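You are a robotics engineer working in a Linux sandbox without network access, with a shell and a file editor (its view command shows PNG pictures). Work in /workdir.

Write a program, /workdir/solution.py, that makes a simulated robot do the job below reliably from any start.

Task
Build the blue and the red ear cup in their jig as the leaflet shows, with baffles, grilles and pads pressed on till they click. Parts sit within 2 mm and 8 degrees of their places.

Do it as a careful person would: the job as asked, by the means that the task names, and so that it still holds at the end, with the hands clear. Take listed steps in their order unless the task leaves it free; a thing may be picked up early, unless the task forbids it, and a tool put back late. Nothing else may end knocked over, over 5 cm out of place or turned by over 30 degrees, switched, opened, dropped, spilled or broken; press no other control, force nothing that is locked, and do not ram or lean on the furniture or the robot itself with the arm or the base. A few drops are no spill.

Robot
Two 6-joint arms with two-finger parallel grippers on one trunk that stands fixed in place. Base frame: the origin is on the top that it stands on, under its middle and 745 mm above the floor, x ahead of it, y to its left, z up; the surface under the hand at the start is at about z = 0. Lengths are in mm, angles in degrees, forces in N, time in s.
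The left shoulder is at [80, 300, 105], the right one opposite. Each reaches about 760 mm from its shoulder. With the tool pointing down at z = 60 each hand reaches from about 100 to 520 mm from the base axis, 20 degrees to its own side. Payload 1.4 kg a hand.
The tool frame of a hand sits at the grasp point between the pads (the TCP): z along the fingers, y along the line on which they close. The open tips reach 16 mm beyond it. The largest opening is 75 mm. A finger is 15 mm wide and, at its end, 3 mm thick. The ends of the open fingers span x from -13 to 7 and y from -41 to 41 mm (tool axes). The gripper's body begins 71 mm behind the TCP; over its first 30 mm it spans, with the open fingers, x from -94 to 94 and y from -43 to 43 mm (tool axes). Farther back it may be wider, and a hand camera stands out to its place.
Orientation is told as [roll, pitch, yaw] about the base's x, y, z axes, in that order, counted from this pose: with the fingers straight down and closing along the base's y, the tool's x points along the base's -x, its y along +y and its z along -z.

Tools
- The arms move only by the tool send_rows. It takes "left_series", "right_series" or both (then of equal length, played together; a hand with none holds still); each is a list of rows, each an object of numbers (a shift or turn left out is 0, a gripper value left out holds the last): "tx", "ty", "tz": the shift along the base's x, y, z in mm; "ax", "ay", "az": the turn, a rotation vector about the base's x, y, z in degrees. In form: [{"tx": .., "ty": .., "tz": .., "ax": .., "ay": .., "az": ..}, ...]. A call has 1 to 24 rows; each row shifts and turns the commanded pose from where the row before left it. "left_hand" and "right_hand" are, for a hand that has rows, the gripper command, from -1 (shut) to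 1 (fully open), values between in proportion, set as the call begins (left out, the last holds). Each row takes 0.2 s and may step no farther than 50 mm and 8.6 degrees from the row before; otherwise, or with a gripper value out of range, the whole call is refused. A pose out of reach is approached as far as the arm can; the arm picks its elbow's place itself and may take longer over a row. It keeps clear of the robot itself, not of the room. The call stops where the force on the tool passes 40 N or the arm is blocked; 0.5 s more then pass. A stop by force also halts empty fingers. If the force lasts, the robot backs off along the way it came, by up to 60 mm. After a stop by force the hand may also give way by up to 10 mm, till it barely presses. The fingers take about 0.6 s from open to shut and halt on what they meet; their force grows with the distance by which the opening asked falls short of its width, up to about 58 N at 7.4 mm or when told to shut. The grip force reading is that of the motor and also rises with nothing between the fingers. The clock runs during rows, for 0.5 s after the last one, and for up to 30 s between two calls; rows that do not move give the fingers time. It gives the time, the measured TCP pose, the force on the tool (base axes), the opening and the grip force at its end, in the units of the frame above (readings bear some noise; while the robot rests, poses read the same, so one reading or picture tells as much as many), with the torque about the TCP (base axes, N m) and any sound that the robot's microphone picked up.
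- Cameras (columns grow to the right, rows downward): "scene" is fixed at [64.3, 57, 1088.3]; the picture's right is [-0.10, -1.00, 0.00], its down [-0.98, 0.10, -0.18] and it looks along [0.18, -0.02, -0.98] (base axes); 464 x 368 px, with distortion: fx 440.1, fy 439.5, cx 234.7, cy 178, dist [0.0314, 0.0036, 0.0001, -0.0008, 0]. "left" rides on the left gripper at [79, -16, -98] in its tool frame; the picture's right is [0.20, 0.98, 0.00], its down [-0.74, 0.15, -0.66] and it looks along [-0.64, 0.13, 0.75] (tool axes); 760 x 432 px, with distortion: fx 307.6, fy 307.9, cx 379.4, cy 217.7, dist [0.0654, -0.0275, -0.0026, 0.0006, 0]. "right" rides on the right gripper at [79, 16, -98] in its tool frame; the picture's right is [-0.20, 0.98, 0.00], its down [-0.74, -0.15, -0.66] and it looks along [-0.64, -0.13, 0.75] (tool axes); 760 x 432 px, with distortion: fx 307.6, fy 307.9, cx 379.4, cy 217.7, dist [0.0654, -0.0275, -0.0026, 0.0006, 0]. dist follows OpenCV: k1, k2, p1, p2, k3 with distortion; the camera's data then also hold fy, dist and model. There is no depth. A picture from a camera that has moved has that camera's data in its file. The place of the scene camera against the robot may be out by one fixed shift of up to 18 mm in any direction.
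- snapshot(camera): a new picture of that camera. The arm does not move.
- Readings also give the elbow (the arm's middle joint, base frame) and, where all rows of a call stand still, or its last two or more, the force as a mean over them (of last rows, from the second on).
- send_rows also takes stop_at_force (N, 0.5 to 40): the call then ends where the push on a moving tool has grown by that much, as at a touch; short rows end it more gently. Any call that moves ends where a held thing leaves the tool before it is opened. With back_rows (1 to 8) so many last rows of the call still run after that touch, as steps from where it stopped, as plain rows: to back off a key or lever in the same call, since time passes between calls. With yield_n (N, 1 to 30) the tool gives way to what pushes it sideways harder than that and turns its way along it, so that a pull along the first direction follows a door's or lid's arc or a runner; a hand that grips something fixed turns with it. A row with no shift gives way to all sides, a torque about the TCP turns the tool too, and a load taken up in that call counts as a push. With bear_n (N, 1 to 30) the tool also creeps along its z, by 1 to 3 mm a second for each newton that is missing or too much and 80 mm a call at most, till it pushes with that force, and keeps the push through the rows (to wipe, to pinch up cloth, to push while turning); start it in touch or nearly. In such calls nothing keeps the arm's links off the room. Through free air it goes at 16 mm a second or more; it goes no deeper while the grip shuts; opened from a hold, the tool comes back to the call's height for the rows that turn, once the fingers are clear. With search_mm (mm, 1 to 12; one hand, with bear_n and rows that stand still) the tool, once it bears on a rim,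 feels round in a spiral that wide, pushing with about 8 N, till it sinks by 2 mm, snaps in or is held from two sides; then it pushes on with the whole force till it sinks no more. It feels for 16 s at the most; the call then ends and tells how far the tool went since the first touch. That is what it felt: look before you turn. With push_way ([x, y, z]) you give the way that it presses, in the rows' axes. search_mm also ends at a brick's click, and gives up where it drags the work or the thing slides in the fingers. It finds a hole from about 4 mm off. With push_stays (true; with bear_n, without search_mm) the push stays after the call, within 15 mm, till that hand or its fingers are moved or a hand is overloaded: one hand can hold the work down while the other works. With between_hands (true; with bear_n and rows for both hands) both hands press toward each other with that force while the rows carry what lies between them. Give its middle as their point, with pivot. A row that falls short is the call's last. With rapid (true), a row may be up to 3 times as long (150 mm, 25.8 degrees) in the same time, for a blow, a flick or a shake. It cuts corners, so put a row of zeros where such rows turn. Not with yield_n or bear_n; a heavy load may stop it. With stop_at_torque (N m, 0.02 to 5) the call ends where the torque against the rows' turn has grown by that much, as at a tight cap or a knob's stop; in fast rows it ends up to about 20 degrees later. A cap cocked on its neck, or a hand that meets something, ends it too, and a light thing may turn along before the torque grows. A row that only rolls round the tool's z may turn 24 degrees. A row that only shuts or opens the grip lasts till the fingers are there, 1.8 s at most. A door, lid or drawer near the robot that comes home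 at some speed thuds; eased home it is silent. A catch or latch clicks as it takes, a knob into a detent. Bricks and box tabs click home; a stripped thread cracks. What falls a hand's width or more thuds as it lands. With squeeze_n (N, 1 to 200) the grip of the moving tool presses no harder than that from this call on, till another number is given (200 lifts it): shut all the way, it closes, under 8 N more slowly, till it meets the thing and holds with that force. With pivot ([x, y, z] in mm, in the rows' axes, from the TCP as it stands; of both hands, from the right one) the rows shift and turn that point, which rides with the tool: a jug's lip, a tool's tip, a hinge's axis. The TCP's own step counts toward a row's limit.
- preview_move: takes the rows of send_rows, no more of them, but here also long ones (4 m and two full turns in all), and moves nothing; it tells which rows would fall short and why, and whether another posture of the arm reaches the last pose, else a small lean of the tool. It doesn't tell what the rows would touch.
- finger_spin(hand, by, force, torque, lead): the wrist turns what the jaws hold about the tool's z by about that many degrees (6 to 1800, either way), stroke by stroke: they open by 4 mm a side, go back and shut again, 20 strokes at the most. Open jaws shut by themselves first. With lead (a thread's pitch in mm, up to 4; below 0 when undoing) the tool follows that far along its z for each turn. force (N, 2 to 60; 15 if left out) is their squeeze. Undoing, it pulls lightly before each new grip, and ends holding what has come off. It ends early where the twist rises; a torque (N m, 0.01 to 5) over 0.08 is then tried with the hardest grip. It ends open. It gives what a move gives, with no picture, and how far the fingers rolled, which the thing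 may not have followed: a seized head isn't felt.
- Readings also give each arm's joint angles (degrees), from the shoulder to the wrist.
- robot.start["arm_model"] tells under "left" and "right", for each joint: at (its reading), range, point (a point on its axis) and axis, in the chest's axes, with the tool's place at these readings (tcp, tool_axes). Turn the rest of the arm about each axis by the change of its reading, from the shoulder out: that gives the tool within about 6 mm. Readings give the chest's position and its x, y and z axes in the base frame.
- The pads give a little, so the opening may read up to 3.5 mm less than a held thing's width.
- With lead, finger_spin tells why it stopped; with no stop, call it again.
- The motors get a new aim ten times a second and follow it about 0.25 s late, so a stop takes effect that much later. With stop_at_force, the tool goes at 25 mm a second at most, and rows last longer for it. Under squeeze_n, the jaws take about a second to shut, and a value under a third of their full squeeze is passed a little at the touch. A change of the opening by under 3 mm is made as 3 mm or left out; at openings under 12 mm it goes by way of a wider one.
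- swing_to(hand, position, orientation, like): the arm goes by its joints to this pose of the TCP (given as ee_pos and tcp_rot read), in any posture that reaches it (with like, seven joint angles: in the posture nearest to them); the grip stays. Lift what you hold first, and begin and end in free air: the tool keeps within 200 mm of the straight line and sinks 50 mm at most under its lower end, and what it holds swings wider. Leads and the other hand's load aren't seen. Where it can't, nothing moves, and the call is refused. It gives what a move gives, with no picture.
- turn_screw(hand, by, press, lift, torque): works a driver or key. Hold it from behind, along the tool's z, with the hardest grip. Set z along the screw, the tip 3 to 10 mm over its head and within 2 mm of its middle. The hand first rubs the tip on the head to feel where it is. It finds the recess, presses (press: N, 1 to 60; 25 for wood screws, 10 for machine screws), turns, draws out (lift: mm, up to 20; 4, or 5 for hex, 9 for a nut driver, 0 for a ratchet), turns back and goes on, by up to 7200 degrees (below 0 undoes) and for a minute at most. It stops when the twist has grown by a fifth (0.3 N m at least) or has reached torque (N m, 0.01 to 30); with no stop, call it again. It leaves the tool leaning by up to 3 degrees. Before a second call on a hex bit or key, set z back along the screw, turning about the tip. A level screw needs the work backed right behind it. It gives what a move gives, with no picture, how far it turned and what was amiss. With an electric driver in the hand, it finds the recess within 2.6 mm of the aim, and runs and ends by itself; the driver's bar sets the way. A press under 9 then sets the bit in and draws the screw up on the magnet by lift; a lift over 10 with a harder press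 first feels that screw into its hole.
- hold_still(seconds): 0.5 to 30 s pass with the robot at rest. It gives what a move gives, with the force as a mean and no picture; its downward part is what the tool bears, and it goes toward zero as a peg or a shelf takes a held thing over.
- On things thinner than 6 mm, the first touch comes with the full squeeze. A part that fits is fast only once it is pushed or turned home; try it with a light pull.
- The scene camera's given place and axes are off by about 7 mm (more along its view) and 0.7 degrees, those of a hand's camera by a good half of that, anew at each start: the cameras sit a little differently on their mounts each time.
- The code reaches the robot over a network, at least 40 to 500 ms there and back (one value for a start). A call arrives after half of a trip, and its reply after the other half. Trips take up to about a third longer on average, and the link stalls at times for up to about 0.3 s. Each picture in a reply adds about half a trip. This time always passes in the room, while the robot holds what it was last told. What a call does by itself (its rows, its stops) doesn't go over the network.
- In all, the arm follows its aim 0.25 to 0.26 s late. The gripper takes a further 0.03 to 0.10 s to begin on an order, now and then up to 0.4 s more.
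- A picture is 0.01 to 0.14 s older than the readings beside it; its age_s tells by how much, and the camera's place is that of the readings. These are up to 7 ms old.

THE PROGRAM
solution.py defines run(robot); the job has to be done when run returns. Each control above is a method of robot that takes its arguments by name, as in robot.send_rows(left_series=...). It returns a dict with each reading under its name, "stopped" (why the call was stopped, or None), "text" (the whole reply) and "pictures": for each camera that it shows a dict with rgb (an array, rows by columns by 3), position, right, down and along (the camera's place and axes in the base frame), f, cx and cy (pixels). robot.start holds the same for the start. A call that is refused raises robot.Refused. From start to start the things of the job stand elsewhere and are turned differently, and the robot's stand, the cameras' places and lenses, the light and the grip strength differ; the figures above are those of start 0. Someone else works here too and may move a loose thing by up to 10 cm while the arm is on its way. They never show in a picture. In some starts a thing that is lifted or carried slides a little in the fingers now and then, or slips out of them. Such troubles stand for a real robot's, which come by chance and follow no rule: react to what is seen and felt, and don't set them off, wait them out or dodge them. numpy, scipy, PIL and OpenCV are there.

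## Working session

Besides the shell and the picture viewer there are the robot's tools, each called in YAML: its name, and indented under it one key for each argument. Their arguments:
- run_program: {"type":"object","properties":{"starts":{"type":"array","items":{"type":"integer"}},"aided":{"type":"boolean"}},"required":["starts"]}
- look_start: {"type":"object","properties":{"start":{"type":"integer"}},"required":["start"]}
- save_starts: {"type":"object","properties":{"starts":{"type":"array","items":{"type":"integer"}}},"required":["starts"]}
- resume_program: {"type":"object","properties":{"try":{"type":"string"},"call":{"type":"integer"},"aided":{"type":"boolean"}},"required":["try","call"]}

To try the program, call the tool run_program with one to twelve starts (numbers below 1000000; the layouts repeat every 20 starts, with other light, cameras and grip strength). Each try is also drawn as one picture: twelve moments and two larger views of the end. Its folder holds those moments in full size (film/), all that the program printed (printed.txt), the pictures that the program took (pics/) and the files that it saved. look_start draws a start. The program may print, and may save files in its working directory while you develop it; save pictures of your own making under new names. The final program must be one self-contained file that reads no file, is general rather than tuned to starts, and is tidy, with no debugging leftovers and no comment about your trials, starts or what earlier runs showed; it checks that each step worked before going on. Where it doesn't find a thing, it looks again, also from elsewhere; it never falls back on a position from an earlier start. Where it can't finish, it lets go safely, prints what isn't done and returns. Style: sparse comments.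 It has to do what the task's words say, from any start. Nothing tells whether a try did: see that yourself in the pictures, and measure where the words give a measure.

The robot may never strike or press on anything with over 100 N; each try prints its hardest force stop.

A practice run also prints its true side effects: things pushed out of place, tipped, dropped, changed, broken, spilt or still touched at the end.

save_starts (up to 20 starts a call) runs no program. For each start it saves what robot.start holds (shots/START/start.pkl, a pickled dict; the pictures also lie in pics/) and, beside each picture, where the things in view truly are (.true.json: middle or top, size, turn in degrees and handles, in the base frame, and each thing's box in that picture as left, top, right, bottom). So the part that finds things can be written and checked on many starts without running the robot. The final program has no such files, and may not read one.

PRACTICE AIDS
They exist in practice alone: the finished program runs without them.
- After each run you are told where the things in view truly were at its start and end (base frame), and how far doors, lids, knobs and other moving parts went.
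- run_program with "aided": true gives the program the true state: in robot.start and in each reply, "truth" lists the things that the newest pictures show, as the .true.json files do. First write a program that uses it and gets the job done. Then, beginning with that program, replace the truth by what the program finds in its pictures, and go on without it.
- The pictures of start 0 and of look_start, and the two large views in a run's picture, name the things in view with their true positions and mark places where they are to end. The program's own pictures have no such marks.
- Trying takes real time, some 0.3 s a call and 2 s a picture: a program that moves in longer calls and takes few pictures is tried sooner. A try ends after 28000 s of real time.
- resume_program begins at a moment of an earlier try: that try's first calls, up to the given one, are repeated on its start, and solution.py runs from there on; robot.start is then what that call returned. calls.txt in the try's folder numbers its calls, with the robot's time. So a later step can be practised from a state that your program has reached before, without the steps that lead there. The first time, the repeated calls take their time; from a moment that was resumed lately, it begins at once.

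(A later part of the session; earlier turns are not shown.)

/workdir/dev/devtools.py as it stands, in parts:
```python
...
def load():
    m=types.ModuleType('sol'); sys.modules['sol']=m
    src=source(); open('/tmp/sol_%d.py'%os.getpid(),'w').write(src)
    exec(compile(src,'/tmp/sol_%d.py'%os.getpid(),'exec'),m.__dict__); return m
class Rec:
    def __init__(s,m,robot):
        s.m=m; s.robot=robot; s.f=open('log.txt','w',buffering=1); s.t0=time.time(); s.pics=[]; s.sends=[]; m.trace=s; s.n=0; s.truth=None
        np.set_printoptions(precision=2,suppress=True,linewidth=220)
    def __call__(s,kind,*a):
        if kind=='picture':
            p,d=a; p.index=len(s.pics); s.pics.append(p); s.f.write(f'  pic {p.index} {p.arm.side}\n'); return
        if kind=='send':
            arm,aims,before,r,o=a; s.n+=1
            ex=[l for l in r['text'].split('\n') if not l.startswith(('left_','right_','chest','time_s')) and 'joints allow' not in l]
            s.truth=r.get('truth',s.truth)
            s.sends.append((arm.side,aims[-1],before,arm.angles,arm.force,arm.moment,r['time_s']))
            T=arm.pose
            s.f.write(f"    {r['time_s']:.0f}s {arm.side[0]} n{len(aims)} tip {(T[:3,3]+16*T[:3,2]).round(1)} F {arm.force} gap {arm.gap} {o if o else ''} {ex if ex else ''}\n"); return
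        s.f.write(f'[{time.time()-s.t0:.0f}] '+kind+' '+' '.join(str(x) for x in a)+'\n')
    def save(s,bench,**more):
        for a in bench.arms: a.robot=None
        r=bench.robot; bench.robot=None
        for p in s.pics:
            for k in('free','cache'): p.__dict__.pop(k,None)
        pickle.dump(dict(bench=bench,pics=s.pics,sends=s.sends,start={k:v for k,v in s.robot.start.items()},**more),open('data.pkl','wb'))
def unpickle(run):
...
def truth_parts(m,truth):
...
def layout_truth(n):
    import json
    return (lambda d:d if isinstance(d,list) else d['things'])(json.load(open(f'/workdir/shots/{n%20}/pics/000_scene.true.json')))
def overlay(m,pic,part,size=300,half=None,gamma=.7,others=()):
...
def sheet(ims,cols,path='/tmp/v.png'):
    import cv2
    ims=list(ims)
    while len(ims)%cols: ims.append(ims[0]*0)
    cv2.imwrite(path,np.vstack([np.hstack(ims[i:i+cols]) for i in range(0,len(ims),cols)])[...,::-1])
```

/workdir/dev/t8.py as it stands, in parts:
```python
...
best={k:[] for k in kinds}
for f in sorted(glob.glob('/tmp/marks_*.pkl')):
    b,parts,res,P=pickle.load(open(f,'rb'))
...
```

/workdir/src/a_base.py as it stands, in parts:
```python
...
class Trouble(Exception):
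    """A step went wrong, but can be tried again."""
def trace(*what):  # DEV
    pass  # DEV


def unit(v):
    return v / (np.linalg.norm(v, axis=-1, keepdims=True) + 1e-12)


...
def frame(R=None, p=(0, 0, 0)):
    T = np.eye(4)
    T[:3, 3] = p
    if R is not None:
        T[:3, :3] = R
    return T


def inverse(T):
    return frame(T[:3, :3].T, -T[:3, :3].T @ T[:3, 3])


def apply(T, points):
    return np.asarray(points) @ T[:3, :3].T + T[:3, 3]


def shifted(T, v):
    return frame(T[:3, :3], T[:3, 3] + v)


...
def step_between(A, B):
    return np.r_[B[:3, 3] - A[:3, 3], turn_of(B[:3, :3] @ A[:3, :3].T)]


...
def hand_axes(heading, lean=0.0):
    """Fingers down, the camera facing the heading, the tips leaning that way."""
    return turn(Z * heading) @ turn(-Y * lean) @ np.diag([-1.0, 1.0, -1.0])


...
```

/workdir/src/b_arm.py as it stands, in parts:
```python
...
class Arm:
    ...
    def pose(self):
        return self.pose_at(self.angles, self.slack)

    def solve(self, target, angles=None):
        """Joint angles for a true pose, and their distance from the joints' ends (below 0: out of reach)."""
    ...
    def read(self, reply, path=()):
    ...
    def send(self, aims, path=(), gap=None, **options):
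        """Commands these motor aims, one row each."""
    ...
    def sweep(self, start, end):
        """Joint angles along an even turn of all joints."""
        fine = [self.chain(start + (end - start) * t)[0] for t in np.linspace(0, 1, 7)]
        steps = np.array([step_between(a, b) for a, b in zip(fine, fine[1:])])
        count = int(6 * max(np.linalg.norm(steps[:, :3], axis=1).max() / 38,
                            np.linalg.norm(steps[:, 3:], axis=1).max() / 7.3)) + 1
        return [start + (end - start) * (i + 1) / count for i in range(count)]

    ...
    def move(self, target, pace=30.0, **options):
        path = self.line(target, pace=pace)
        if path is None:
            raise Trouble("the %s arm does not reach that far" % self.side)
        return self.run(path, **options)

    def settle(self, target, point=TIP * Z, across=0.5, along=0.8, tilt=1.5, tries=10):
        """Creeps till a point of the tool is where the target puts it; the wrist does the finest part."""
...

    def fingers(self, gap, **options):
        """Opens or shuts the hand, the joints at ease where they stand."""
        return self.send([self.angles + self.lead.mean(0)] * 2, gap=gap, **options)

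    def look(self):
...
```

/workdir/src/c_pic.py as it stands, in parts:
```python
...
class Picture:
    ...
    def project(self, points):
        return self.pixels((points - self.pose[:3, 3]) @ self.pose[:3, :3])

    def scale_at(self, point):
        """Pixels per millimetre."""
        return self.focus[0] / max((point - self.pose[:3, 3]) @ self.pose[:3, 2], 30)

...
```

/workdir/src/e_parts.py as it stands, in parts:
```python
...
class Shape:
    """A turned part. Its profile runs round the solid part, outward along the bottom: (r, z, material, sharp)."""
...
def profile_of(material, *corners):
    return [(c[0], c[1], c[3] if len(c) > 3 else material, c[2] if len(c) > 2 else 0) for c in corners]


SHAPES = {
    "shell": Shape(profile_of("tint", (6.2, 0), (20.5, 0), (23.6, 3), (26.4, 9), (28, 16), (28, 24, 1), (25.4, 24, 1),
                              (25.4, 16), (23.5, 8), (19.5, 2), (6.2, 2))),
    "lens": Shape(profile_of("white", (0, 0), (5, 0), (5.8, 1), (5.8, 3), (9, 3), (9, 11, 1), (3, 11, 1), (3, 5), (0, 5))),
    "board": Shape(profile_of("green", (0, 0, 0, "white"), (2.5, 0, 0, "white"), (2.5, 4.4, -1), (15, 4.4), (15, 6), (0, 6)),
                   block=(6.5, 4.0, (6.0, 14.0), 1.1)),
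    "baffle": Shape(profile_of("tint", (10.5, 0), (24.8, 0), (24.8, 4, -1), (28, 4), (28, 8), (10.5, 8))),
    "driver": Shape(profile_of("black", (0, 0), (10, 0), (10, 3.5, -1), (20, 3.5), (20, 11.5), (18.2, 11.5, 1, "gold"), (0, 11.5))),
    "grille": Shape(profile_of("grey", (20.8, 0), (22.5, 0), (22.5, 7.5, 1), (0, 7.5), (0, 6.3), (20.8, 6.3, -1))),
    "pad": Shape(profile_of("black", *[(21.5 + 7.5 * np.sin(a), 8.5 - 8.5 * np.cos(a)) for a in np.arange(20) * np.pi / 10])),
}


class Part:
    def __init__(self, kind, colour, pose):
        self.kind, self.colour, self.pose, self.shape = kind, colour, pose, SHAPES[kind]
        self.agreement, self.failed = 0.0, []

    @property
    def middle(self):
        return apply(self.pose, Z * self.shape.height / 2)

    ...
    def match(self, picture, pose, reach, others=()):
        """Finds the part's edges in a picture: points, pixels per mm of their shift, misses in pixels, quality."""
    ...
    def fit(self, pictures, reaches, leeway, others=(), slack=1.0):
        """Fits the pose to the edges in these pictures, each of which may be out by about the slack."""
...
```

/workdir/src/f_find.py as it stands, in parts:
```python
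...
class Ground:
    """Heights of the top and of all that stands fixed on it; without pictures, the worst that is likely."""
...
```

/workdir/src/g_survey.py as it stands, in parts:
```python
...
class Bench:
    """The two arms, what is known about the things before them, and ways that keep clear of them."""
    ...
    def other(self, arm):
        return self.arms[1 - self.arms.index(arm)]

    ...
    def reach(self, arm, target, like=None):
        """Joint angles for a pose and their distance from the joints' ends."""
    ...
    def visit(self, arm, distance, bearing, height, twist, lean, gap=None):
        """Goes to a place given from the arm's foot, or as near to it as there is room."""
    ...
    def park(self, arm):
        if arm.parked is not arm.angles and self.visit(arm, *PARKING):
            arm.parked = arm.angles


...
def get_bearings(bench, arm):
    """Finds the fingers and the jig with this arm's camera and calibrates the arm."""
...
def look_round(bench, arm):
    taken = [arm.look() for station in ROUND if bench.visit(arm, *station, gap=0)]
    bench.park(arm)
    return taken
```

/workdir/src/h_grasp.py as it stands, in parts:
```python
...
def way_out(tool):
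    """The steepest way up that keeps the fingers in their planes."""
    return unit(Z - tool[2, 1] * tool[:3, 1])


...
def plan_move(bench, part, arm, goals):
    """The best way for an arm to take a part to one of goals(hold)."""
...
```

```bash
cd /workdir; cat > src/i_handle.py <<'E'
# ---------------------------------------------------------------- taking and putting

class Lost(Trouble):
    """A part is not where it was believed to be."""


def beside(bench, part):
    return [p for p in bench.parts if p is not part and np.linalg.norm((p.middle - part.middle)[:2]) < 85]


def sight(bench, picture, part, reaches, leeway, least=0.35):
    """Fits a part afresh to one picture."""
    before = part.pose
    part.fit([picture], reaches, leeway, beside(bench, part), slack=0.01)
    trace("sight", part, picture, step_between(before, part.pose))  # DEV
    if part.agreement < least:
        part.pose = before
        raise Lost("a %s is not where it was" % part.kind)


def sight_held(bench, arm, picture):
    """Measures how the part sits in the fingers."""
    part = arm.held
    part.pose = picture.tool @ arm.in_hand
    sight(bench, picture, part, (3, 2, 1, 0.7), [2, 2, 1.5, 3, 3, 3])
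    arm.in_hand = inverse(picture.tool) @ part.pose


def take(bench, part, move):
    arm, hold = move.arm, move.hold
    bench.park(bench.other(arm))
    tool = part.pose @ hold.tool
    if not any(bench.go(arm, shifted(tool, way_out(tool) * up), move.opening) for up in (42, 32, 22)):
        raise Trouble("there is no clear way to a " + part.kind)
    for up, reaches, leeway in ((10, (4, 3, 2, 1), [5, 5, 1.5, 3, 3, 8]), (0, (2, 1, 0.7), [2, 2, 1, 2, 2, 3])):
        sight(bench, arm.look(), part, reaches, leeway)
        tool = part.pose @ hold.tool
        tool = shifted(tool, way_out(tool) * up)
        arm.move(tool, pace=10, rest=1)
        arm.settle(tool, across=1.0, along=0.7 if up == 0 else 1.5)
    arm.in_hand = inverse(arm.pose) @ part.pose
    arm.in_hand[1, 3] -= apply(arm.in_hand, Z * GRIPS[part.kind][1])[1]
    arm.fingers(0, squeeze_n=GRIPS[part.kind][2], rest=7)
    trace("gripped", part.kind, hold.width, arm.gap)  # DEV
    arm.held = part
    arm.move(shifted(arm.pose, 22 * Z), pace=8, rest=2)
    sight_held(bench, arm, arm.look())


E
python3 - <<'E'
s=open('/workdir/src/b_arm.py').read()
s=s.replace('''    def fingers(self, gap, **options):
        """Opens or shuts the hand, the joints at ease where they stand."""
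        return self.send([self.angles + self.lead.mean(0)] * 2, gap=gap, **options)''','''    def fingers(self, gap, rest=3, **options):
        """Opens or shuts the hand, the joints at ease where they stand."""
        return self.send([self.angles + self.lead.mean(0)] * rest, gap=gap, **options)''')
open('/workdir/src/b_arm.py','w').write(s)
s=open('/workdir/dev/devtools.py').read()
s=s.replace('''        if kind=='send':''','''        if kind=='sight':
            part,p,step=a; s.sights.append((p.index,part.kind,part.colour,s.m.inverse(p.pose)@part.pose,part.agreement))
            s.f.write(f"  sight {part.kind} pic {p.index} agr {part.agreement:.2f} at {part.middle.round(1)} tilt {part.tilt:.1f} moved {step.round(1)}\\n"); return
        if kind=='send':''').replace("s.sends=[];","s.sends=[]; s.sights=[];").replace("sends=s.sends,","sends=s.sends,sights=s.sights,")
s=s.replace("""F {arm.force} gap {arm.gap} {o if o else ''}""","""F {arm.force} gap {arm.gap} {o if o else ''}""")
open('/workdir/dev/devtools.py','w').write(s)
E
cat > solution.py <<'E'
import sys; sys.path.insert(0,'/workdir/dev')
import devtools, traceback, numpy as np
def run(robot):
    m=devtools.load(); rec=devtools.Rec(m,robot)
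    b=m.Bench(robot); shots=[]
    try:
        b.park(b.arms[1])
        for arm in b.arms:
            m.get_bearings(b,arm)
            b.pictures+=m.look_round(b,arm)
        b.ground=m.Ground(b.jig,b.pictures)
        b.parts=devtools.truth_parts(m,devtools.layout_truth(1))
        for p in b.parts:
            b.ground.unknown&=np.linalg.norm((b.ground.cells-p.middle)[...,:2],axis=-1)>p.shape.radius+6
        for kind in m.SEATS:
            part=min([p for p in b.parts if p.kind==kind and p.t['tilt']==0],key=lambda p:p.middle[0])
            home=part.pose.copy()
            mv=min([m.plan_move(b,part,arm,lambda h:[(((h.lean-9)/5)**2,home)]) for arm in b.arms],key=lambda v:v.cost)
            rec('plan',kind,mv.cost,mv.hold.azimuth,mv.hold.lean)
            try: m.take(b,part,mv)
            except m.Lost: rec('LOST')
            arm=mv.arm; o=b.other(arm)
            if arm.held is None: continue
            mid=np.array([290,0,130.])
            def at(a,off,lean,dz=0):
                R=m.hand_axes(-70*a.sign,lean); return m.frame(R,mid+[0,off*a.sign,dz]-16*R[:,2])
            if b.go(arm,at(arm,20,45)):
                o.run(o.sweep(o.angles,b.reach(o,at(o,90,45,-10))[0]),gap=75)
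                o.move(at(o,30,45,-10),rest=3); shots.append((kind,o.look(),arm.pose@arm.in_hand))
                for lean,off in((65,20),(30,55),(15,80)):
                    try: arm.move(at(arm,off,lean),rest=3); shots.append((kind,o.look(),arm.pose@arm.in_hand))
                    except m.Trouble: rec('cannot',lean)
                o.move(at(o,90,45,-10)); b.park(o)
            tool=home@m.inverse(arm.in_hand)
            b.go(arm,m.shifted(tool,25*m.Z)); arm.move(m.shifted(tool,m.Z*.5),pace=8); arm.settle(tool,across=1)
            arm.fingers(mv.hold.width+8); arm.held=None; part.pose=home; arm.move(m.shifted(tool,25*m.Z),pace=8)
    except Exception: rec('EXC',traceback.format_exc()); print('EXC')
    rec.save(b,shots=shots)
E
```

```text
(no output)
```

run_program:
  starts: [21]

```text
start 21: the program ran to its end; ended at 0 s after 0 calls; force stops 0; side effects: none; picture: runs/013_start21/film.png
truly, at the start (base frame, mm): cup shell middle [114.0, 128.0, 12.0], turned -61.0 degrees; lamp lens middle [507.0, 291.0, 5.0], turned -159.0 degrees; round lamp board middle [325.0, 165.0, 13.0], turned -112.0 degrees; speaker driver middle [201.0, 23.0, 6.0], turned 61.0 degrees; cup shell middle [286.0, -313.0, 18.0], turned 144.0 degrees; lamp lens middle [390.0, 46.0, 5.0], turned -127.0 degrees; round lamp board middle [395.0, -130.0, 7.0], turned -64.0 degrees; speaker driver middle [500.0, -406.0, 6.0], turned 22.0 degrees; baffle ring middle [399.0, 260.0, 18.0], turned -90.0 degrees; speaker grille middle [317.0, 265.0, 16.0], turned -90.0 degrees; ear pad middle [496.0, 220.0, 8.0], turned 117.0 degrees; baffle ring middle [399.0, -430.0, 18.0], turned -90.0 degrees; speaker grille middle [317.0, -435.0, 16.0], turned -90.0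 degrees; ear pad middle [266.0, -219.0, 12.0], turned -58.0 degrees; leaflet middle [600.0, -89.0, 133.0], turned -93.0 degrees; small pad carton middle [657.0, 395.0, 50.0], turned -92.0 degrees
truly, at the end (base frame, mm): cup shell middle [114.0, 128.0, 12.0], turned -61.0 degrees; lamp lens middle [507.0, 291.0, 5.0], turned -159.0 degrees; round lamp board middle [325.0, 165.0, 13.0], turned -112.0 degrees; speaker driver middle [201.0, 23.0, 6.0], turned 61.0 degrees; cup shell middle [286.0, -313.0, 18.0], turned 144.0 degrees; lamp lens middle [390.0, 46.0, 5.0], turned -127.0 degrees; round lamp board middle [395.0, -130.0, 7.0], turned -64.0 degrees; speaker driver middle [500.0, -406.0, 6.0], turned 22.0 degrees; baffle ring middle [399.0, 260.0, 18.0], turned -90.0 degrees; speaker grille middle [317.0, 265.0, 16.0], turned -90.0 degrees; ear pad middle [496.0, 220.0, 8.0], turned 117.0 degrees; baffle ring middle [399.0, -430.0, 18.0], turned -90.0 degrees; speaker grille middle [317.0, -435.0, 16.0], turned -90.0 degrees; ear pad middle [266.0, -219.0, 12.0], turned -58.0 degrees; leaflet middle [600.0, -89.0, 133.0], turned -93.0 degrees; small pad carton middle [657.0, 395.0, 50.0], turned -92.0 degrees
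EXC
```

```bash
cd /workdir; tail -20 runs/013_start21/log.txt
```

```text
[0] go left [298. 134. 170.] 7.329598518167259 None
[0] go left [283. 144. 170.] 11.851078454092146 None
[0] go left [268. 154. 170.] 15.568659166549779 None
[0] go left [253. 165. 170.] 18.514770385499645 None
[0] go left [379. 215. 165.] 9.719827822096988 False
[0] go left [361. 219. 165.] 15.256222686121177 None
[0] go left [344. 224. 165.] 19.925421847561097 None
[0] go left [327. 229. 165.] 23.802696893710788 None
[0] EXC Traceback (most recent call last):
  File "solution.py", line 9, in run
    m.get_bearings(b,arm)
    ~~~~~~~~~~~~~~^^^^^^^
  File "/tmp/sol_2826.py", line 1192, in get_bearings
    find_camera_mount(arm, taken)
    ~~~~~~~~~~~~~~~~~^^^^^^^^^^^^
  File "/tmp/sol_2826.py", line 471, in find_camera_mount
    mean.__dict__.update(pictures[0].__dict__, raw=np.mean([np.float32(p.raw) for p in pictures], 0))
                         ~~~~~~~~^^^
IndexError: list index out of range
```

```bash
cd /workdir; sed -i 's/        b.park(b.arms\[1\])/        for a in b.arms: a.move(m.shifted(a.pose,[-130,0,35]))\n        b.park(b.arms[1])/' solution.py; cat > /tmp/fake.py <<'E'
import sys; sys.path.insert(0,'/workdir/dev')
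import devtools as D, numpy as np, time, pickle
np.set_printoptions(precision=1,suppress=True,linewidth=200)
m=D.load(); m.trace=lambda *a: print(*a)
class R: start=pickle.load(open('/workdir/shots/1/start.pkl','rb'))
b=m.Bench(R())
for a in b.arms:
    a.allowed=lambda p:True
    def run(path,a=a,**k): a.angles=path[-1]
    a.run=run
    a.move(m.shifted(a.pose,[-130,0,35]))
b.park(b.arms[1])
for s in m.OVERVIEW: b.visit(b.arms[0],*s)
b.ground=m.Ground(m.frame(p=(297,-135,8)),doubt=10)
for a in b.arms:
  for s in m.ROUND: print(s); b.visit(a,*s,gap=0)
  b.park(a)
E
python3 /tmp/fake.py
```

```text
go right [ 257. -335.  140.] 8.811959513109173 2
go left [332. 173. 185.] 7.5149283924622665 6
go left [221. 108. 175.] 6.501637484201041 4
go left [298. 134. 170.] 7.335981232233735 3
go left [379. 215. 165.] 9.724460919476385 False
go left [361. 219. 165.] 15.261431654966088 3
(260, -40, 150, -85, 0)
go left [259. 133. 150.] 6.8964268474400825 9
(200, -65, 150, -10, 0)
go left [145. 119. 150.] 6.539169411181774 7
(190, -25, 150, 0, 0)
go left [232. 220. 150.] 6.274260597570503 7
(190, 15, 150, 0, 0)
go left [244. 349. 150.] 6.274260597570489 6
(200, 55, 150, 0, 0)
go left [175. 464. 150.] 6.551551331737045 False
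go left [212. 413. 150.] 9.083211617579792 False
go left [240. 360. 150.] 11.791595016295702 False
go left [250. 300. 150.] 14.348274926740132 6
(270, 40, 150, 75, 0)
go left [267. 474. 150.] 6.8170115570376595 False
go left [285. 413. 150.] 10.62036947992297 False
go left [288. 354. 150.] 13.538570992463463 False
go left [276. 300. 150.] 15.666471363143458 5
(330, 30, 165, 0, 8)
go left [346. 465. 165.] 8.371415678021137 False
go left [353. 407. 165.] 14.25469004425922 False
go left [350. 351. 165.] 19.263358216658816 False
go left [336. 300. 165.] 23.44737193127257 9
(350, 0, 165, 0, 10)
go left [410. 300. 165.] 9.465088270981298 5
(350, -25, 165, 20, 10)
go left [377. 152. 165.] 9.764402873801785 5
(350, -45, 165, 25, 10)
go left [307.  53. 165.] 9.927682804603037 4
(300, 5, 150, -80, 0)
go left [359. 326. 150.] 6.219591314060224 9
(300, -10, 150, 80, 0)
go left [355. 248. 150.] 6.2141837148001855 20
go left [257. 335. 140.] 8.81237077304661 9
(260, -40, 150, -85, 0)
go right [ 259. -133.  150.] 6.894522512508118 19
(200, -65, 150, -10, 0)
go right [ 145. -119.  150.] 6.538441845333793 7
(190, -25, 150, 0, 0)
go right [ 232. -220.  150.] 6.273734470007881 7
(190, 15, 150, 0, 0)
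go right [ 244. -349.  150.] 6.273734470007852 6
(200, 55, 150, 0, 0)
go right [ 175. -464.  150.] 6.551187299512151 6
(270, 40, 150, 75, 0)
go right [ 267. -474.  150.] 6.822849277070759 9
(330, 30, 165, 0, 8)
go right [ 346. -465.  165.] 8.373744710951044 12
(350, 0, 165, 0, 10)
go right [ 410. -300.  165.] 9.46810963833721 5
(350, -25, 165, 20, 10)
go right [ 377. -152.  165.] 9.770632214525008 5
(350, -45, 165, 25, 10)
go right [307. -53. 165.] 9.934675275858694 4
(300, 5, 150, -80, 0)
go right [ 359. -326.  150.] 6.216364989369126 9
(300, -10, 150, 80, 0)
go right [ 355. -248.  150.] 6.221987699914422 20
go right [ 257. -335.  140.] 8.811959513109173 9
```

run_program:
  starts: [21]

```text
start 21: the program ran to its end; ended at 440 s after 382 calls; force stops 0; side effects: none; picture: runs/014_start21/film.png
truly, at the start (base frame, mm): cup shell middle [114.0, 128.0, 12.0], turned -61.0 degrees; lamp lens middle [507.0, 291.0, 5.0], turned -159.0 degrees; round lamp board middle [325.0, 165.0, 13.0], turned -112.0 degrees; speaker driver middle [201.0, 23.0, 6.0], turned 61.0 degrees; cup shell middle [286.0, -313.0, 18.0], turned 144.0 degrees; lamp lens middle [390.0, 46.0, 5.0], turned -127.0 degrees; round lamp board middle [395.0, -130.0, 7.0], turned -64.0 degrees; speaker driver middle [500.0, -406.0, 6.0], turned 22.0 degrees; baffle ring middle [399.0, 260.0, 18.0], turned -90.0 degrees; speaker grille middle [317.0, 265.0, 16.0], turned -90.0 degrees; ear pad middle [496.0, 220.0, 8.0], turned 117.0 degrees; baffle ring middle [399.0, -430.0, 18.0], turned -90.0 degrees; speaker grille middle [317.0, -435.0, 16.0], turned -90.0 degrees; ear pad middle [266.0, -219.0, 12.0], turned -58.0 degrees; leaflet middle [600.0, -89.0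, 133.0], turned -93.0 degrees; small pad carton middle [657.0, 395.0, 50.0], turned -92.0 degrees
truly, at the end (base frame, mm): cup shell middle [116.0, 123.0, 12.0], turned -66.0 degrees; lamp lens middle [558.0, 280.0, 5.0], turned -155.0 degrees; round lamp board middle [325.0, 165.0, 13.0], turned -112.0 degrees; speaker driver middle [201.0, 19.0, 6.0], turned 62.0 degrees; cup shell middle [286.0, -313.0, 18.0], turned 143.0 degrees; lamp lens middle [390.0, 46.0, 5.0], turned -127.0 degrees; round lamp board middle [157.0, -179.0, 7.0], turned -148.0 degrees; speaker driver middle [500.0, -406.0, 6.0], turned 22.0 degrees; baffle ring middle [400.0, 260.0, 18.0], turned -91.0 degrees; speaker grille middle [315.0, 263.0, 16.0], turned -90.0 degrees; ear pad middle [495.0, 220.0, 8.0], turned 118.0 degrees; baffle ring middle [399.0, -430.0, 18.0], turned -90.0 degrees; speaker grille middle [317.0, -435.0, 16.0], turned -90.0 degrees; ear pad middle [266.0, -219.0, 12.0], turned -58.0 degrees; small pad carton middle [657.0, 395.0, 50.0], turned -92.0 degrees; leaflet middle [600.0, -89.0, 133.0], turned -93.0 degrees
```

```bash
cd /workdir; r=$(ls -d runs/*start21 | tail -1); grep -n "plan" $r/log.txt; n=$(grep -n "plan shell" $r/log.txt | cut -d: -f1); tail -n +$n $r/log.txt | cut -c1-200 | head -75
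```

```text
174:[91] plan shell 2.3078849568037074 135 9
223:[124] plan lens 1.977043698451919 120 9
232:[130] plan board 1.6729471461735068 90 9
287:[165] plan baffle 1.6247436753311395 90 9
335:[209] plan driver 2.623930898377182 0 9
376:[239] plan grille 1.6152903291582126 90 9
421:[273] plan pad 69.14406797932482 330 -30
[91] plan shell 2.3078849568037074 135 9
    152s r n14 tip [235.3  42.   82. ] F [-4.8 -7.6 -2.4] gap 70.2 {'right_hand': 0.8666666666666667} 
    154s r n6 tip [112.7 128.8  55.6] F [-1.7 -9.7 -2.3] gap 70.2 {'right_hand': 0.8666666666666667} 
[94] go right [114. 127.  71.] 17.88431192429549 18
  pic 44 right
  sight shell pic 44 agr 0.83 at [114.4 131.1  13.7] tilt 0.6 moved [ 0.4  3.2  1.7  0.6 -0.   0. ]
    156s r n5 tip [115.2 131.1  25.9] F [-1.4 -0.4  2.9] gap 70.2  
    157s r n1 tip [115.3 132.5  25.5] F [-1.6 -4.4 -1.6] gap 70.2  
[95] settle right 1 [-0.47 -0.27 -0.8  -0.01  0.05  0.31]
  pic 45 right
  sight shell pic 45 agr 0.77 at [112.6 131.   13.6] tilt 0.6 moved [-1.9 -0.1 -0.2  0.   0.2  0. ]
    158s r n3 tip [114.5 131.1  15. ] F [ 0.2 -0.3  3.3] gap 70.2  
    159s r n1 tip [113.9 132.1  15.2] F [-0.6 -2.1 -0.2] gap 70.2  
[97] settle right 1 [-0.93  0.04 -0.65 -0.23 -0.2  -0.01]
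    161s r n7 tip [114.  132.4  15.3] F [ 0.1 -3.7 -0.1] gap 55.1 {'squeeze_n': 20, 'right_hand': -1.0} 
[98] gripped shell 56 55.1
    162s r n5 tip [113.9 132.3  34.1] F [-0.2 -1.2 -3.5] gap 54.8  
  pic 46 right
  sight shell pic 46 agr 0.61 at [113.5 130.8  32.2] tilt 0.6 moved [-0.3 -0.2 -0.3 -0.2  0.3  0. ]
    165s r n10 tip [291.  -22.8 133.1] F [3.4 4.4 3.2] gap 54.8  
[101] go right [286. -31. 141.] 56.60806961464297 8
    168s l n13 tip [290.1  91.7 120.6] F [ 4.6 -1.2  3.1] gap 74.8 {'left_hand': 1.0} 
    170s l n6 tip [287.9  34.7 114.1] F [-3.4  6.9 -3.8] gap 74.8  
  pic 47 left
    172s r n7 tip [288.8 -20.4 129.8] F [3.5 3.6 2.2] gap 54.8  
  pic 48 left
    174s r n9 tip [293.8 -54.5 129.2] F [-3.9 -3.  -4. ] gap 54.8  
  pic 49 left
    176s r n6 tip [290.4 -81.3 128.4] F [-4.2 -3.8 -3.4] gap 54.8  
  pic 50 left
    178s l n2 tip [294.7  89.7 123. ] F [ 1.3 -2.   3. ] gap 74.8  
    181s l n15 tip [254.4 333.5 123.8] F [-4.7 -0.5 -3.9] gap 74.8  
[114] go left [257. 335. 140.] 12.849995720922877 13
    184s r n11 tip [111.3 133.3  38.5] F [-1.2 -8.6 -1.5] gap 54.8  
[116] go right [114. 127.  55.] 22.286637171256757 9
    186s r n4 tip [114.2 127.9  15.7] F [-0.6  0.6  4.8] gap 54.8  
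    186s r n1 tip [114.2 128.   15.5] F [1.  4.9 3.5] gap 54.8  
    187s r n1 tip [114.4 127.9  15.5] F [0.2 5.7 3.1] gap 54.8  
    188s r n1 tip [114.4 128.   15.4] F [0.9 4.8 5.1] gap 54.8  
    189s r n1 tip [114.5 128.2  15.6] F [0.1 5.6 6.2] gap 54.8  
    189s r n1 tip [114.5 128.1  15.3] F [0.4 8.1 6.5] gap 54.8  
    190s r n1 tip [114.5 128.1  15.3] F [0.9 8.2 6.3] gap 54.8  
    191s r n1 tip [114.5 128.1  15.3] F [0.7 3.8 4.5] gap 54.8  
    192s r n1 tip [114.5 128.1  15.2] F [0.7 5.4 5. ] gap 54.8  
    192s r n1 tip [114.5 128.1  15.3] F [0.8 6.2 6. ] gap 54.8  
    193s r n1 tip [114.5 128.2  15.3] F [0.7 7.4 6.4] gap 54.8  
[122] settle right 10 [ 0.14  1.35 -1.34 -0.73 -0.02 -0.07]
    194s r n3 tip [114.5 128.1  12.4] F [-0.2 -1.  -0.7] gap 63.8 {'right_hand': 0.7066666666666668} 
    196s r n4 tip [115.  130.4  40.7] F [-0.1 -9.6 -2.4] gap 63.8  
[124] plan lens 1.977043698451919 120 9
    200s r n14 tip [ 308.  -234.5  112.4] F [4.8 2.5 2.7] gap 63.8  
    202s r n7 tip [ 254.2 -333.9  123.4] F [3.4 0.  1.7] gap 63.8  
[127] go right [ 257. -335.  140.] 7.158926184680553 19
    205s l n10 tip [514.3 288.7  50.1] F [-7.4 -1.  -1.3] gap 31.6 {'left_hand': -0.1466666666666666} 
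[128] go left [506. 292.  64.] 26.35847174736528 8
  pic 51 left
  sight lens pic 51 agr 0.00 at [507.  291.    5.5] tilt 0.0 moved [0. 0. 0. 0. 0. 0.]
[128] LOST 
[130] plan board 1.6729471461735068 90 9
    209s l n10 tip [254.  333.1 124.7] F [ 4.2 -1.1  2.5] gap 31.6  
[131] go left [257. 335. 140.] 12.849995720922877 8
    212s r n10 tip [ 401.9 -125.6   49.5] F [-8.1 -3.7 -1.8] gap 27.0 {'right_hand': -0.28} 
[132] go right [ 394. -131.   66.] 25.819231660592934 8
  pic 52 right
  sight board pic 52 agr 0.77 at [ 397.4 -129.8    7.4] tilt 1.2 moved [ 2.3  0.2  0.4 -0.1  1.2  1.8]
    214s r n5 tip [ 399.1 -128.8   16.1] F [-0.1  0.9  1.9] gap 27.0  
    214s r n1 tip [ 397.8 -129.6   16.2] F [-0.1  0.4 -2.5] gap 27.0  
    215s r n1 tip [ 397.  -130.    16.4] F [ 1.2  0.9 -2.4] gap 27.0  
    216s r n1 tip [ 399.8 -128.6   16.4] F [ 4.2  1.9 -2.1] gap 27.0  
    217s r n1 tip [ 398.7 -129.2   19.2] F [ 3.2  1.9 -2. ] gap 27.0  
[135] settle right 4 [-0.08 -0.08 -0.4  -0.25  0.09 -0.  ]
  pic 53 right
  sight board pic 53 agr 0.59 at [ 397.1 -128.5    7.7] tilt 1.6 moved [-0.3  1.3  0.3 -0.4  0.3  0.3]
    218s r n3 tip [ 397.9 -130.     6.7] F [ 0.3 -0.8  2.8] gap 27.0  
    219s r n1 tip [ 397.3 -129.     8.1] F [-2.8 -1.6 -3.3] gap 27.0  
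```

```bash
cd /workdir; r=runs/014_start21; sed -n 249,470p $r/log.txt | grep -v "^  pic" | grep -v " n1 tip" | cut -c1-170 | grep -E "sight|settle|gripped|plan|LOST|EXC|\[.[a-zA-Z]|squeeze|_hand" | head -90
```

```text
[137] settle right 2 [ 0.08  0.45 -0.33 -0.36 -0.53  0.48]
    222s r n7 tip [ 398.4 -128.2    9.6] F [2.4 0.4 0.5] gap 22.3 {'squeeze_n': 20, 'right_hand': -1.0} 
[138] gripped board 13 22.3
  sight board pic 54 agr 0.16 at [ 396.7 -129.6   31.1] tilt 0.8 moved [ 0.5 -0.2  0.5  0.8 -0.9 -0.1]
[139] LOST 
    229s l n13 tip [289.   91.8 118.2] F [ 4.5 -1.9  2.8] gap 75.1 {'left_hand': 1.0} 
[162] settle right 10 [ 0.18 -0.06 -0.94 -0.47  0.14  0.54]
    256s r n3 tip [ 395.6 -129.6    9.6] F [1.  0.7 0.5] gap 22.3 {'right_hand': -0.43999999999999995} 
[165] plan baffle 1.6247436753311395 90 9
    263s l n7 tip [401.6 258.5  60.2] F [-6.3  1.6 -1.5] gap 69.9 {'left_hand': 0.8666666666666667} 
  sight baffle pic 59 agr 0.80 at [399.3 259.8  17.2] tilt 0.4 moved [ 0.3 -0.2 -0.8 -0.  -0.4 -0. ]
[172] settle left 2 [ 0.33  0.16 -1.04  0.36 -0.25  0.16]
  sight baffle pic 60 agr 0.84 at [399.8 260.4  17.5] tilt 1.0 moved [ 0.6  0.6  0.4 -0.  -0.7 -0. ]
[175] settle left 2 [-0.63  0.08 -0.1   0.08 -0.1  -0.42]
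    271s l n7 tip [401.6 260.3  17.9] F [-0.4  0.2  0.6] gap 55.1 {'squeeze_n': 20, 'left_hand': -1.0} 
[176] gripped baffle 56 55.1
  sight baffle pic 61 agr 0.94 at [398.  260.8  36.6] tilt 0.4 moved [-0.8  0.1 -0.3  0.3  0.2  0. ]
    280s r n13 tip [288.2 -91.3 120. ] F [4.  0.8 2.1] gap 75.1 {'right_hand': 1.0} 
[206] settle left 6 [-0.8   0.25  0.25  0.01 -0.2   0.68]
    303s l n3 tip [406.3 259.2  18.4] F [-1.9  0.5 -0.1] gap 64.1 {'left_hand': 0.7066666666666668} 
[209] plan driver 2.623930898377182 0 9
    313s r n15 tip [193.7  30.6  50.1] F [-3.3 -6.6 -2.1] gap 53.9 {'right_hand': 0.43999999999999995} 
  sight driver pic 66 agr 0.64 at [201.7  26.1   6.1] tilt 1.0 moved [ 0.8  3.1  0.4  0.7 -0.7 -0. ]
[214] settle right 0 [-0.11  0.13  0.58 -0.13  0.22 -0.51]
  sight driver pic 67 agr 0.54 at [200.6  26.7   6. ] tilt 0.9 moved [-1.1  0.6 -0.1 -0.   0.   0. ]
[215] settle right 0 [ 0.38  0.09  0.53 -0.31 -0.03  0.11]
    317s r n7 tip [201.1  28.1   6.4] F [-1.2 -2.6 -0.5] gap 38.9 {'squeeze_n': 20, 'right_hand': -1.0} 
[216] gripped driver 40 38.9
  sight driver pic 68 agr 0.47 at [200.9  25.9  25.3] tilt 0.7 moved [0.2 0.2 0.2 0.5 0.4 0. ]
    325s l n13 tip [291.   89.1 121.1] F [ 3.9 -0.9  2.7] gap 75.1 {'left_hand': 1.0} 
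[236] settle right 3 [-0.1  -0.69 -0.36  0.    0.26 -0.87]
    345s r n3 tip [201.2  24.    6.7] F [-2.3 -3.7 -0.9] gap 48.1 {'right_hand': 0.28} 
[239] plan grille 1.6152903291582126 90 9
    354s l n6 tip [323.8 263.2  54.2] F [-0.1  1.9  2.5] gap 58.9 {'left_hand': 0.5733333333333333} 
  sight grille pic 73 agr 0.66 at [317.  266.   14.7] tilt 2.5 moved [-0.1  0.8 -1.  -2.1  1.4  0.1]
[244] settle left 1 [ 0.18  0.32  0.64 -0.08 -0.02  0.43]
  sight grille pic 74 agr 0.81 at [318.3 266.2  15.2] tilt 0.9 moved [ 1.5  0.3  0.5  1.2 -1.6  0.1]
[246] settle left 3 [ 0.22 -0.17  0.64  0.31 -0.2  -0.18]
    362s l n7 tip [319.1 266.4  13.1] F [ 0.2 -0.8  0.5] gap 44.1 {'squeeze_n': 20, 'left_hand': -1.0} 
[247] gripped grille 45 44.1
  sight grille pic 75 agr 0.90 at [318.2 267.1  37.3] tilt 0.9 moved [ 0.6  0.3 -0.1  0.7 -0.9  0. ]
    370s r n13 tip [290.4 -93.6 120.7] F [4.5 1.2 2.5] gap 75.1 {'right_hand': 1.0} 
[272] settle left 3 [ 0.7   0.57 -0.35  0.06  0.08  0.03]
    391s l n3 tip [318.4 264.   14.3] F [-0.9 -0.2 -1.2] gap 53.1 {'left_hand': 0.41333333333333333} 
[273] plan pad 69.14406797932482 330 -30
    397s l n15 tip [495.3 218.3  51.9] F [-8.8 -2.9 -1.2] gap 72.2 {'left_hand': 0.9199999999999999} 
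  sight pad pic 80 agr 0.70 at [496.4 220.1   8. ] tilt 0.1 moved [ 0.4  0.1 -0.5 -0.1 -0.1  0. ]
[276] settle left 1 [ 0.46 -0.56 -0.84 -0.05 -0.22  0.28]
  sight pad pic 81 agr 0.66 at [496.3 219.3   8.8] tilt 0.1 moved [-0.1 -0.8  0.8  0.2  0.1 -0. ]
[279] settle left 3 [ 0.1   0.21 -0.3  -0.43  0.04  0.15]
    405s l n7 tip [496.2 216.2   7.8] F [-1.6 -0.4  0. ] gap 57.4 {'squeeze_n': 6, 'left_hand': -1.0} 
[280] gripped pad 58 57.4
  sight pad pic 82 agr 0.59 at [495.6 219.8  28.3] tilt 0.8 moved [-0.2 -0.7  0.4  0.2  0.  -0. ]
    416s r n13 tip [286.6 -90.3 120. ] F [4.3 0.3 3. ] gap 75.1 {'right_hand': 1.0} 
[308] settle left 1 [ 0.72  0.67 -0.34 -0.01 -0.14 -0.61]
    439s l n3 tip [495.4 216.8   7.4] F [-3.6  0.2 -0.3] gap 66.4 {'left_hand': 0.76} 
```

```bash
cd /workdir; cat > /tmp/s.py <<'E'
import sys; sys.path.insert(0,'/workdir/dev')
import devtools as D, numpy as np, cv2
m=D.load(); d=D.unpickle('014_start21'); ims=[]
for kind,p,pose in d['shots']:
    part=m.Part(kind,'blue',pose); c=p.project(part.middle); h=(part.shape.radius+14)*p.scale_at(part.middle); k=160/h
    raw=cv2.warpAffine(p.raw,np.array([[-k,0,160+k*c[0]],[0,-k,110+k*c[1]]]),(320,220),flags=cv2.INTER_CUBIC); raw=((raw/255.)**.6*255).astype(np.uint8)
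    e=m.apply(m.inverse(pose),p.pose[:3,3]); cv2.putText(raw,'%d %.0f'%(p.index,np.degrees(np.arctan2(e[2]-part.shape.height/2,np.hypot(*e[:2])))),(3,14),0,.5,(255,255,0))
    ims.append(raw)
D.sheet(ims,4)
E
python3 /tmp/s.py
```

```text
(no output)
```

View /tmp/v.png

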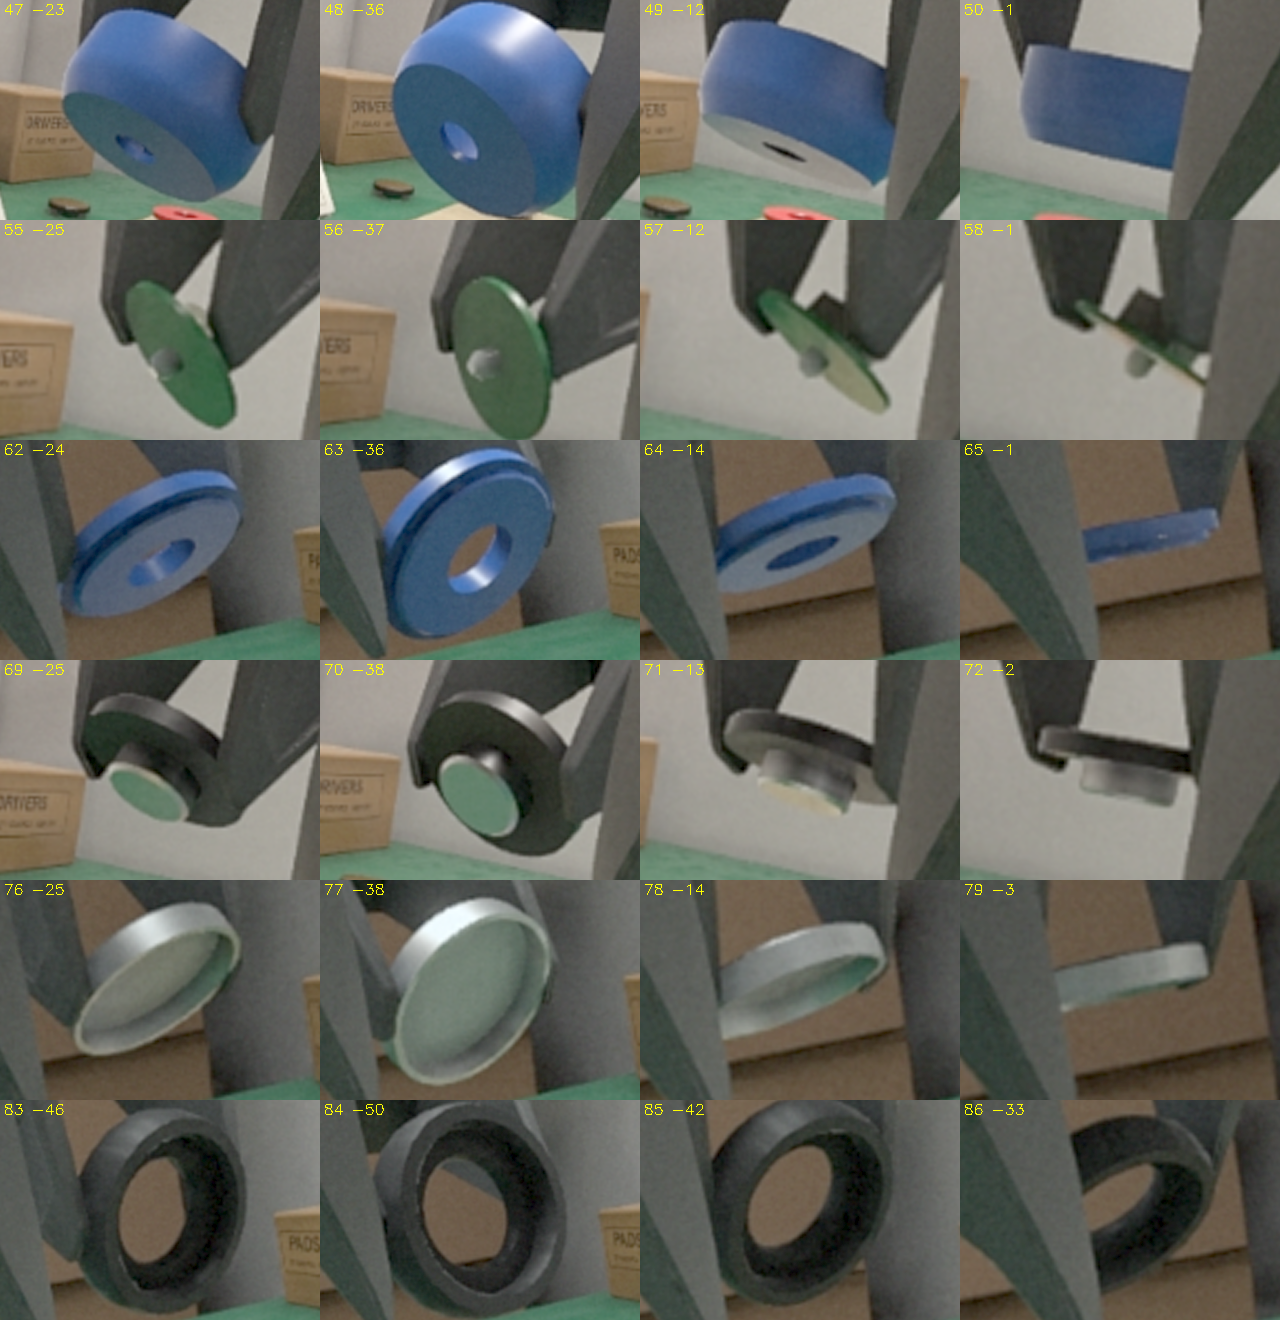

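```bash
cd /workdir; python3 - <<'E'
s=open('src/e_parts.py').read()
a=s.index('SHAPES = {'); b=s.index('class Part:')
s=s[:a]+'''SHAPES = {
    "shell": Shape(profile_of("tint", (6, 0), (23.5, 0, 1), (25.6, 4), (27.2, 9), (28, 16), (28, 24, 1), (25.4, 24, 1),
                              (25.4, 16), (24.4, 8), (22, 2), (6, 2))),
    "lens": Shape(profile_of("white", (0, 0), (5, 0), (5.8, 1), (5.8, 3), (9, 3), (9, 11, 1), (3, 11, 1), (3, 5), (0, 5))),
    "board": Shape(profile_of("green", (0, 0, 0, "white"), (2.5, 0, 0, "white"), (2.5, 4.4, -1), (15, 4.4), (15, 6), (0, 6)),
                   block=(6.5, 4.0, (6.0, 14.0), 1.1)),
    "baffle": Shape(profile_of("tint", (10.5, 0), (24, 0), (25, 1.5), (25, 4, -1), (28, 4), (28, 8), (10.5, 8, 1))),
    "driver": Shape(profile_of("black", (0, 0), (10, 0), (10, 7.5, -1), (20, 7.5), (20, 11.5), (18.2, 11.5, 1, "gold"), (0, 11.5))),
    "grille": Shape(profile_of("grey", (20.8, 0), (22.5, 0), (22.5, 7.5, 1), (0, 7.5), (0, 6.3), (20.8, 6.3, -1))),
    "pad": Shape(profile_of("black", (23, 0), (27.5, 0), (29, 3), (29, 10), (27.5, 14), (25, 16.3), (22, 17), (19, 16.3), (16.5, 14),
                            (15, 10), (23, 7.5, -1))),
}


'''+s[b:]
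open('src/e_parts.py','w').write(s)
E
cat > dev/shapefit.py <<'E'
"""joint refinement of a profile and the poses"""
import sys; sys.path.insert(0,'/workdir/dev')
import devtools as D, numpy as np, pickle, glob, cv2
np.set_printoptions(precision=2,suppress=True,linewidth=200)
m=D.load(); kind=sys.argv[1]; S=m.SHAPES[kind]
views=[]
for run in ['014_start21']+sys.argv[2:]:
    d=D.unpickle(run)
    for k,p,pose in d.get('shots',[]):
        if k==kind and k!='board':
            best=max((m.Part(k,'blue',m.shifted(pose,v)).fit([p],(5,3,2,1,1),[8,8,8,3,3,3],slack=.01) for v in np.r_[np.eye(3)*4,-np.eye(3)*4]),key=lambda q:q.agreement)
            print('shot',p.index,round(best.agreement,2),m.step_between(pose,best.pose)); views.append([p,best,3.])
    for i,k,c,s,ag in d['sights']:
        if k==kind and ag>.3: p=d['pics'][i]; views.append([p,m.Part(k,c,p.pose@s),1.])
nshow=len(views)
for f in sorted(glob.glob('/tmp/marks_*.pkl')):
    b,parts,res,P=pickle.load(open(f,'rb'))
    L=[(P[i],m.Part(kind,parts[ip].colour,P[i].pose@s)) for ip,i,sh,s in res if parts[ip].kind==kind and sh>.35]
    L=sorted(L,key=lambda a:-a[0].scale_at(a[1].middle))[:7]
    views+=[[p,q,.5] for p,q in L]; del b,P
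import re
src=open('/workdir/src/e_parts.py').read()
prof=[]; orig=m.Shape.__init__
def grab(self,profile,block=None): self.profile=profile; orig(self,profile,block)
m.Shape.__init__=grab
ns=dict(m.__dict__); exec(src[src.index('SHAPES = {'):src.index('class Part:')],ns); S=ns['SHAPES'][kind]
C0=S.corners.copy(); n=len(C0)
sig=np.full((n,2),1.0); sig[C0[:,0]==0,0]=1e-3; sig[C0[:,0]==C0[:,0].max(),0]=.03; sig[C0[:,1]==0,1]=1e-2; sig[C0[:,1]==C0[:,1].max(),1]=.05
for it in range(4):
    A=np.diag(1/sig.ravel()**2); b=-A@(S.corners-C0).ravel(); ag=[]
    for i in range(n):
        j=(i+1)%n
        for c in(0,1):
            if C0[i,c]==C0[j,c]:
                v=np.zeros(2*n); v[2*i+c]=30; v[2*j+c]=-30; A+=np.outer(v,v); b-=v*(v@S.corners.ravel())
    for p,q,w in views:
        q.shape=S; q.fit([p],(1.5,1),[4,4,2,1,1,3] if w<3 else [4,4,4,2,2,2],slack=.01); ag.append(q.agreement)
        f=q.match(p,q.pose,max(1.6,(1.8-.3*it)*p.scale_at(q.middle)))
        if len(f)<20: continue
        pts,sl,miss,ql=f[:,:3],f[:,3:6],f[:,6],f[:,7]
        rz=np.c_[np.hypot(*pts[:,:2].T),pts[:,2]]; off=rz[:,None]-S.corners
        al=np.clip((off*S.faces).sum(-1)/(S.faces**2).sum(-1),0,1); dd=np.linalg.norm(off-al[...,None]*S.faces,axis=-1); k=dd.argmin(1); t=al[np.arange(len(k)),k]; ok=dd.min(1)<.05
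        g=np.c_[(sl[:,:2]*m.unit(pts[:,:2])).sum(1),sl[:,2]]*ok[:,None]; Js=np.zeros((len(k),n,2))
        Js[np.arange(len(k)),k]+=g*(1-t)[:,None]; Js[np.arange(len(k)),(k+1)%n]+=g*t[:,None]; Js=Js.reshape(len(k),-1)
        Jp=np.c_[sl,np.radians(np.cross(pts,sl))]; W=w*ql/(1+(miss/(1.6-.25*it))**2)**2/.6**2
        H=Jp.T@(Jp*W[:,None])+np.diag(1/np.array([4,4,2,1,1,3.])**2); B=Js.T@(Jp*W[:,None]); Hi=np.linalg.inv(H)
        A+=Js.T@(Js*W[:,None])-B@Hi@B.T; b-=Js.T@(W*miss)-B@Hi@(Jp.T@(W*miss))
    C=S.corners+np.linalg.solve(A,b).reshape(-1,2); C[:,0]=np.maximum(C[:,0],0)*(C0[:,0]>0); sd=np.sqrt(np.diag(np.linalg.inv(A))).reshape(-1,2)
    S=m.Shape([(c[0],c[1])+tuple(p[2:]) for c,p in zip(C,S.profile)],S.block); print(it,len(views),np.mean(ag).round(3))
for c0,c,s in zip(C0,C,sd): print(c0,'->',c,'+-',s)
ims=[]
for p,q,w in (views[:nshow]+views[nshow::7])[:8]: q.shape=S; ims.append(D.overlay(m,p,q,330,gamma=.6))
D.sheet(ims,8,f'/tmp/sf_{kind}.png')
E
for k in shell baffle; do (timeout 500 python3 dev/shapefit.py $k > /tmp/sf_$k.txt 2>&1 &) ; done; sleep 100; cat /tmp/sf_shell.txt /tmp/sf_baffle.txt
```

```text
shot 47 0.83 [ 2.66 -6.2  -1.56 -0.36 -0.37 -0.34]
shot 48 0.74 [-0.85 -3.47 -1.9  -0.2   0.   -0.09]
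shot 49 0.31 [-0.34 -1.5  -0.29 -0.3  -1.72 -0.65]
shot 50 0.72 [-0.34 -4.1  -0.01 -0.88  0.01 -0.02]
0 49 0.844
1 49 0.862
2 49 0.86
3 49 0.864
[6. 0.] -> [6.28 0.  ] +- [0.04 0.01]
[23.5  0. ] -> [23.31  0.  ] +- [0.05 0.01]
[25.6  4. ] -> [26.31  4.93] +- [0.27 0.51]
[27.2  9. ] -> [27.33  7.34] +- [0.08 0.28]
[28. 16.] -> [28.   16.97] +- [0.02 0.76]
[28. 24.] -> [28.03 23.9 ] +- [0.02 0.03]
[25.4 24. ] -> [25.19 23.99] +- [0.02 0.03]
[25.4 16. ] -> [25.19 16.  ] +- [0.04 1.  ]
[24.4  8. ] -> [24.4  8. ] +- [1. 1.]
[22.  2.] -> [22.14  2.48] +- [0.35 0.09]
[6. 2.] -> [6.26 2.48] +- [0.04 0.08]
shot 62 0.59 [ 0.82  6.43 -0.71  0.89 -0.13  0.31]
shot 63 0.83 [-1.36  2.49 -0.04  0.97  0.56 -0.27]
shot 64 0.42 [ 0.22  0.93  2.31 -0.4   0.07 -0.09]
shot 65 0.55 [ 2.95  0.31  1.61 -0.06  0.97 -0.08]
0 47 0.806
1 47 0.819
2 47 0.826
3 47 0.824
[10.5  0. ] -> [10.44  0.01] +- [0.03 0.01]
[24.  0.] -> [23.54  0.  ] +- [0.57 0.01]
[25.   1.5] -> [24.98  0.84] +- [0.09 0.12]
[25.  4.] -> [24.98  3.74] +- [0.09 0.09]
[28.  4.] -> [27.96  3.74] +- [0.02 0.09]
[28.  8.] -> [28.03  7.95] +- [0.02 0.04]
[10.5  8. ] -> [10.35  7.88] +- [0.02 0.04]
```

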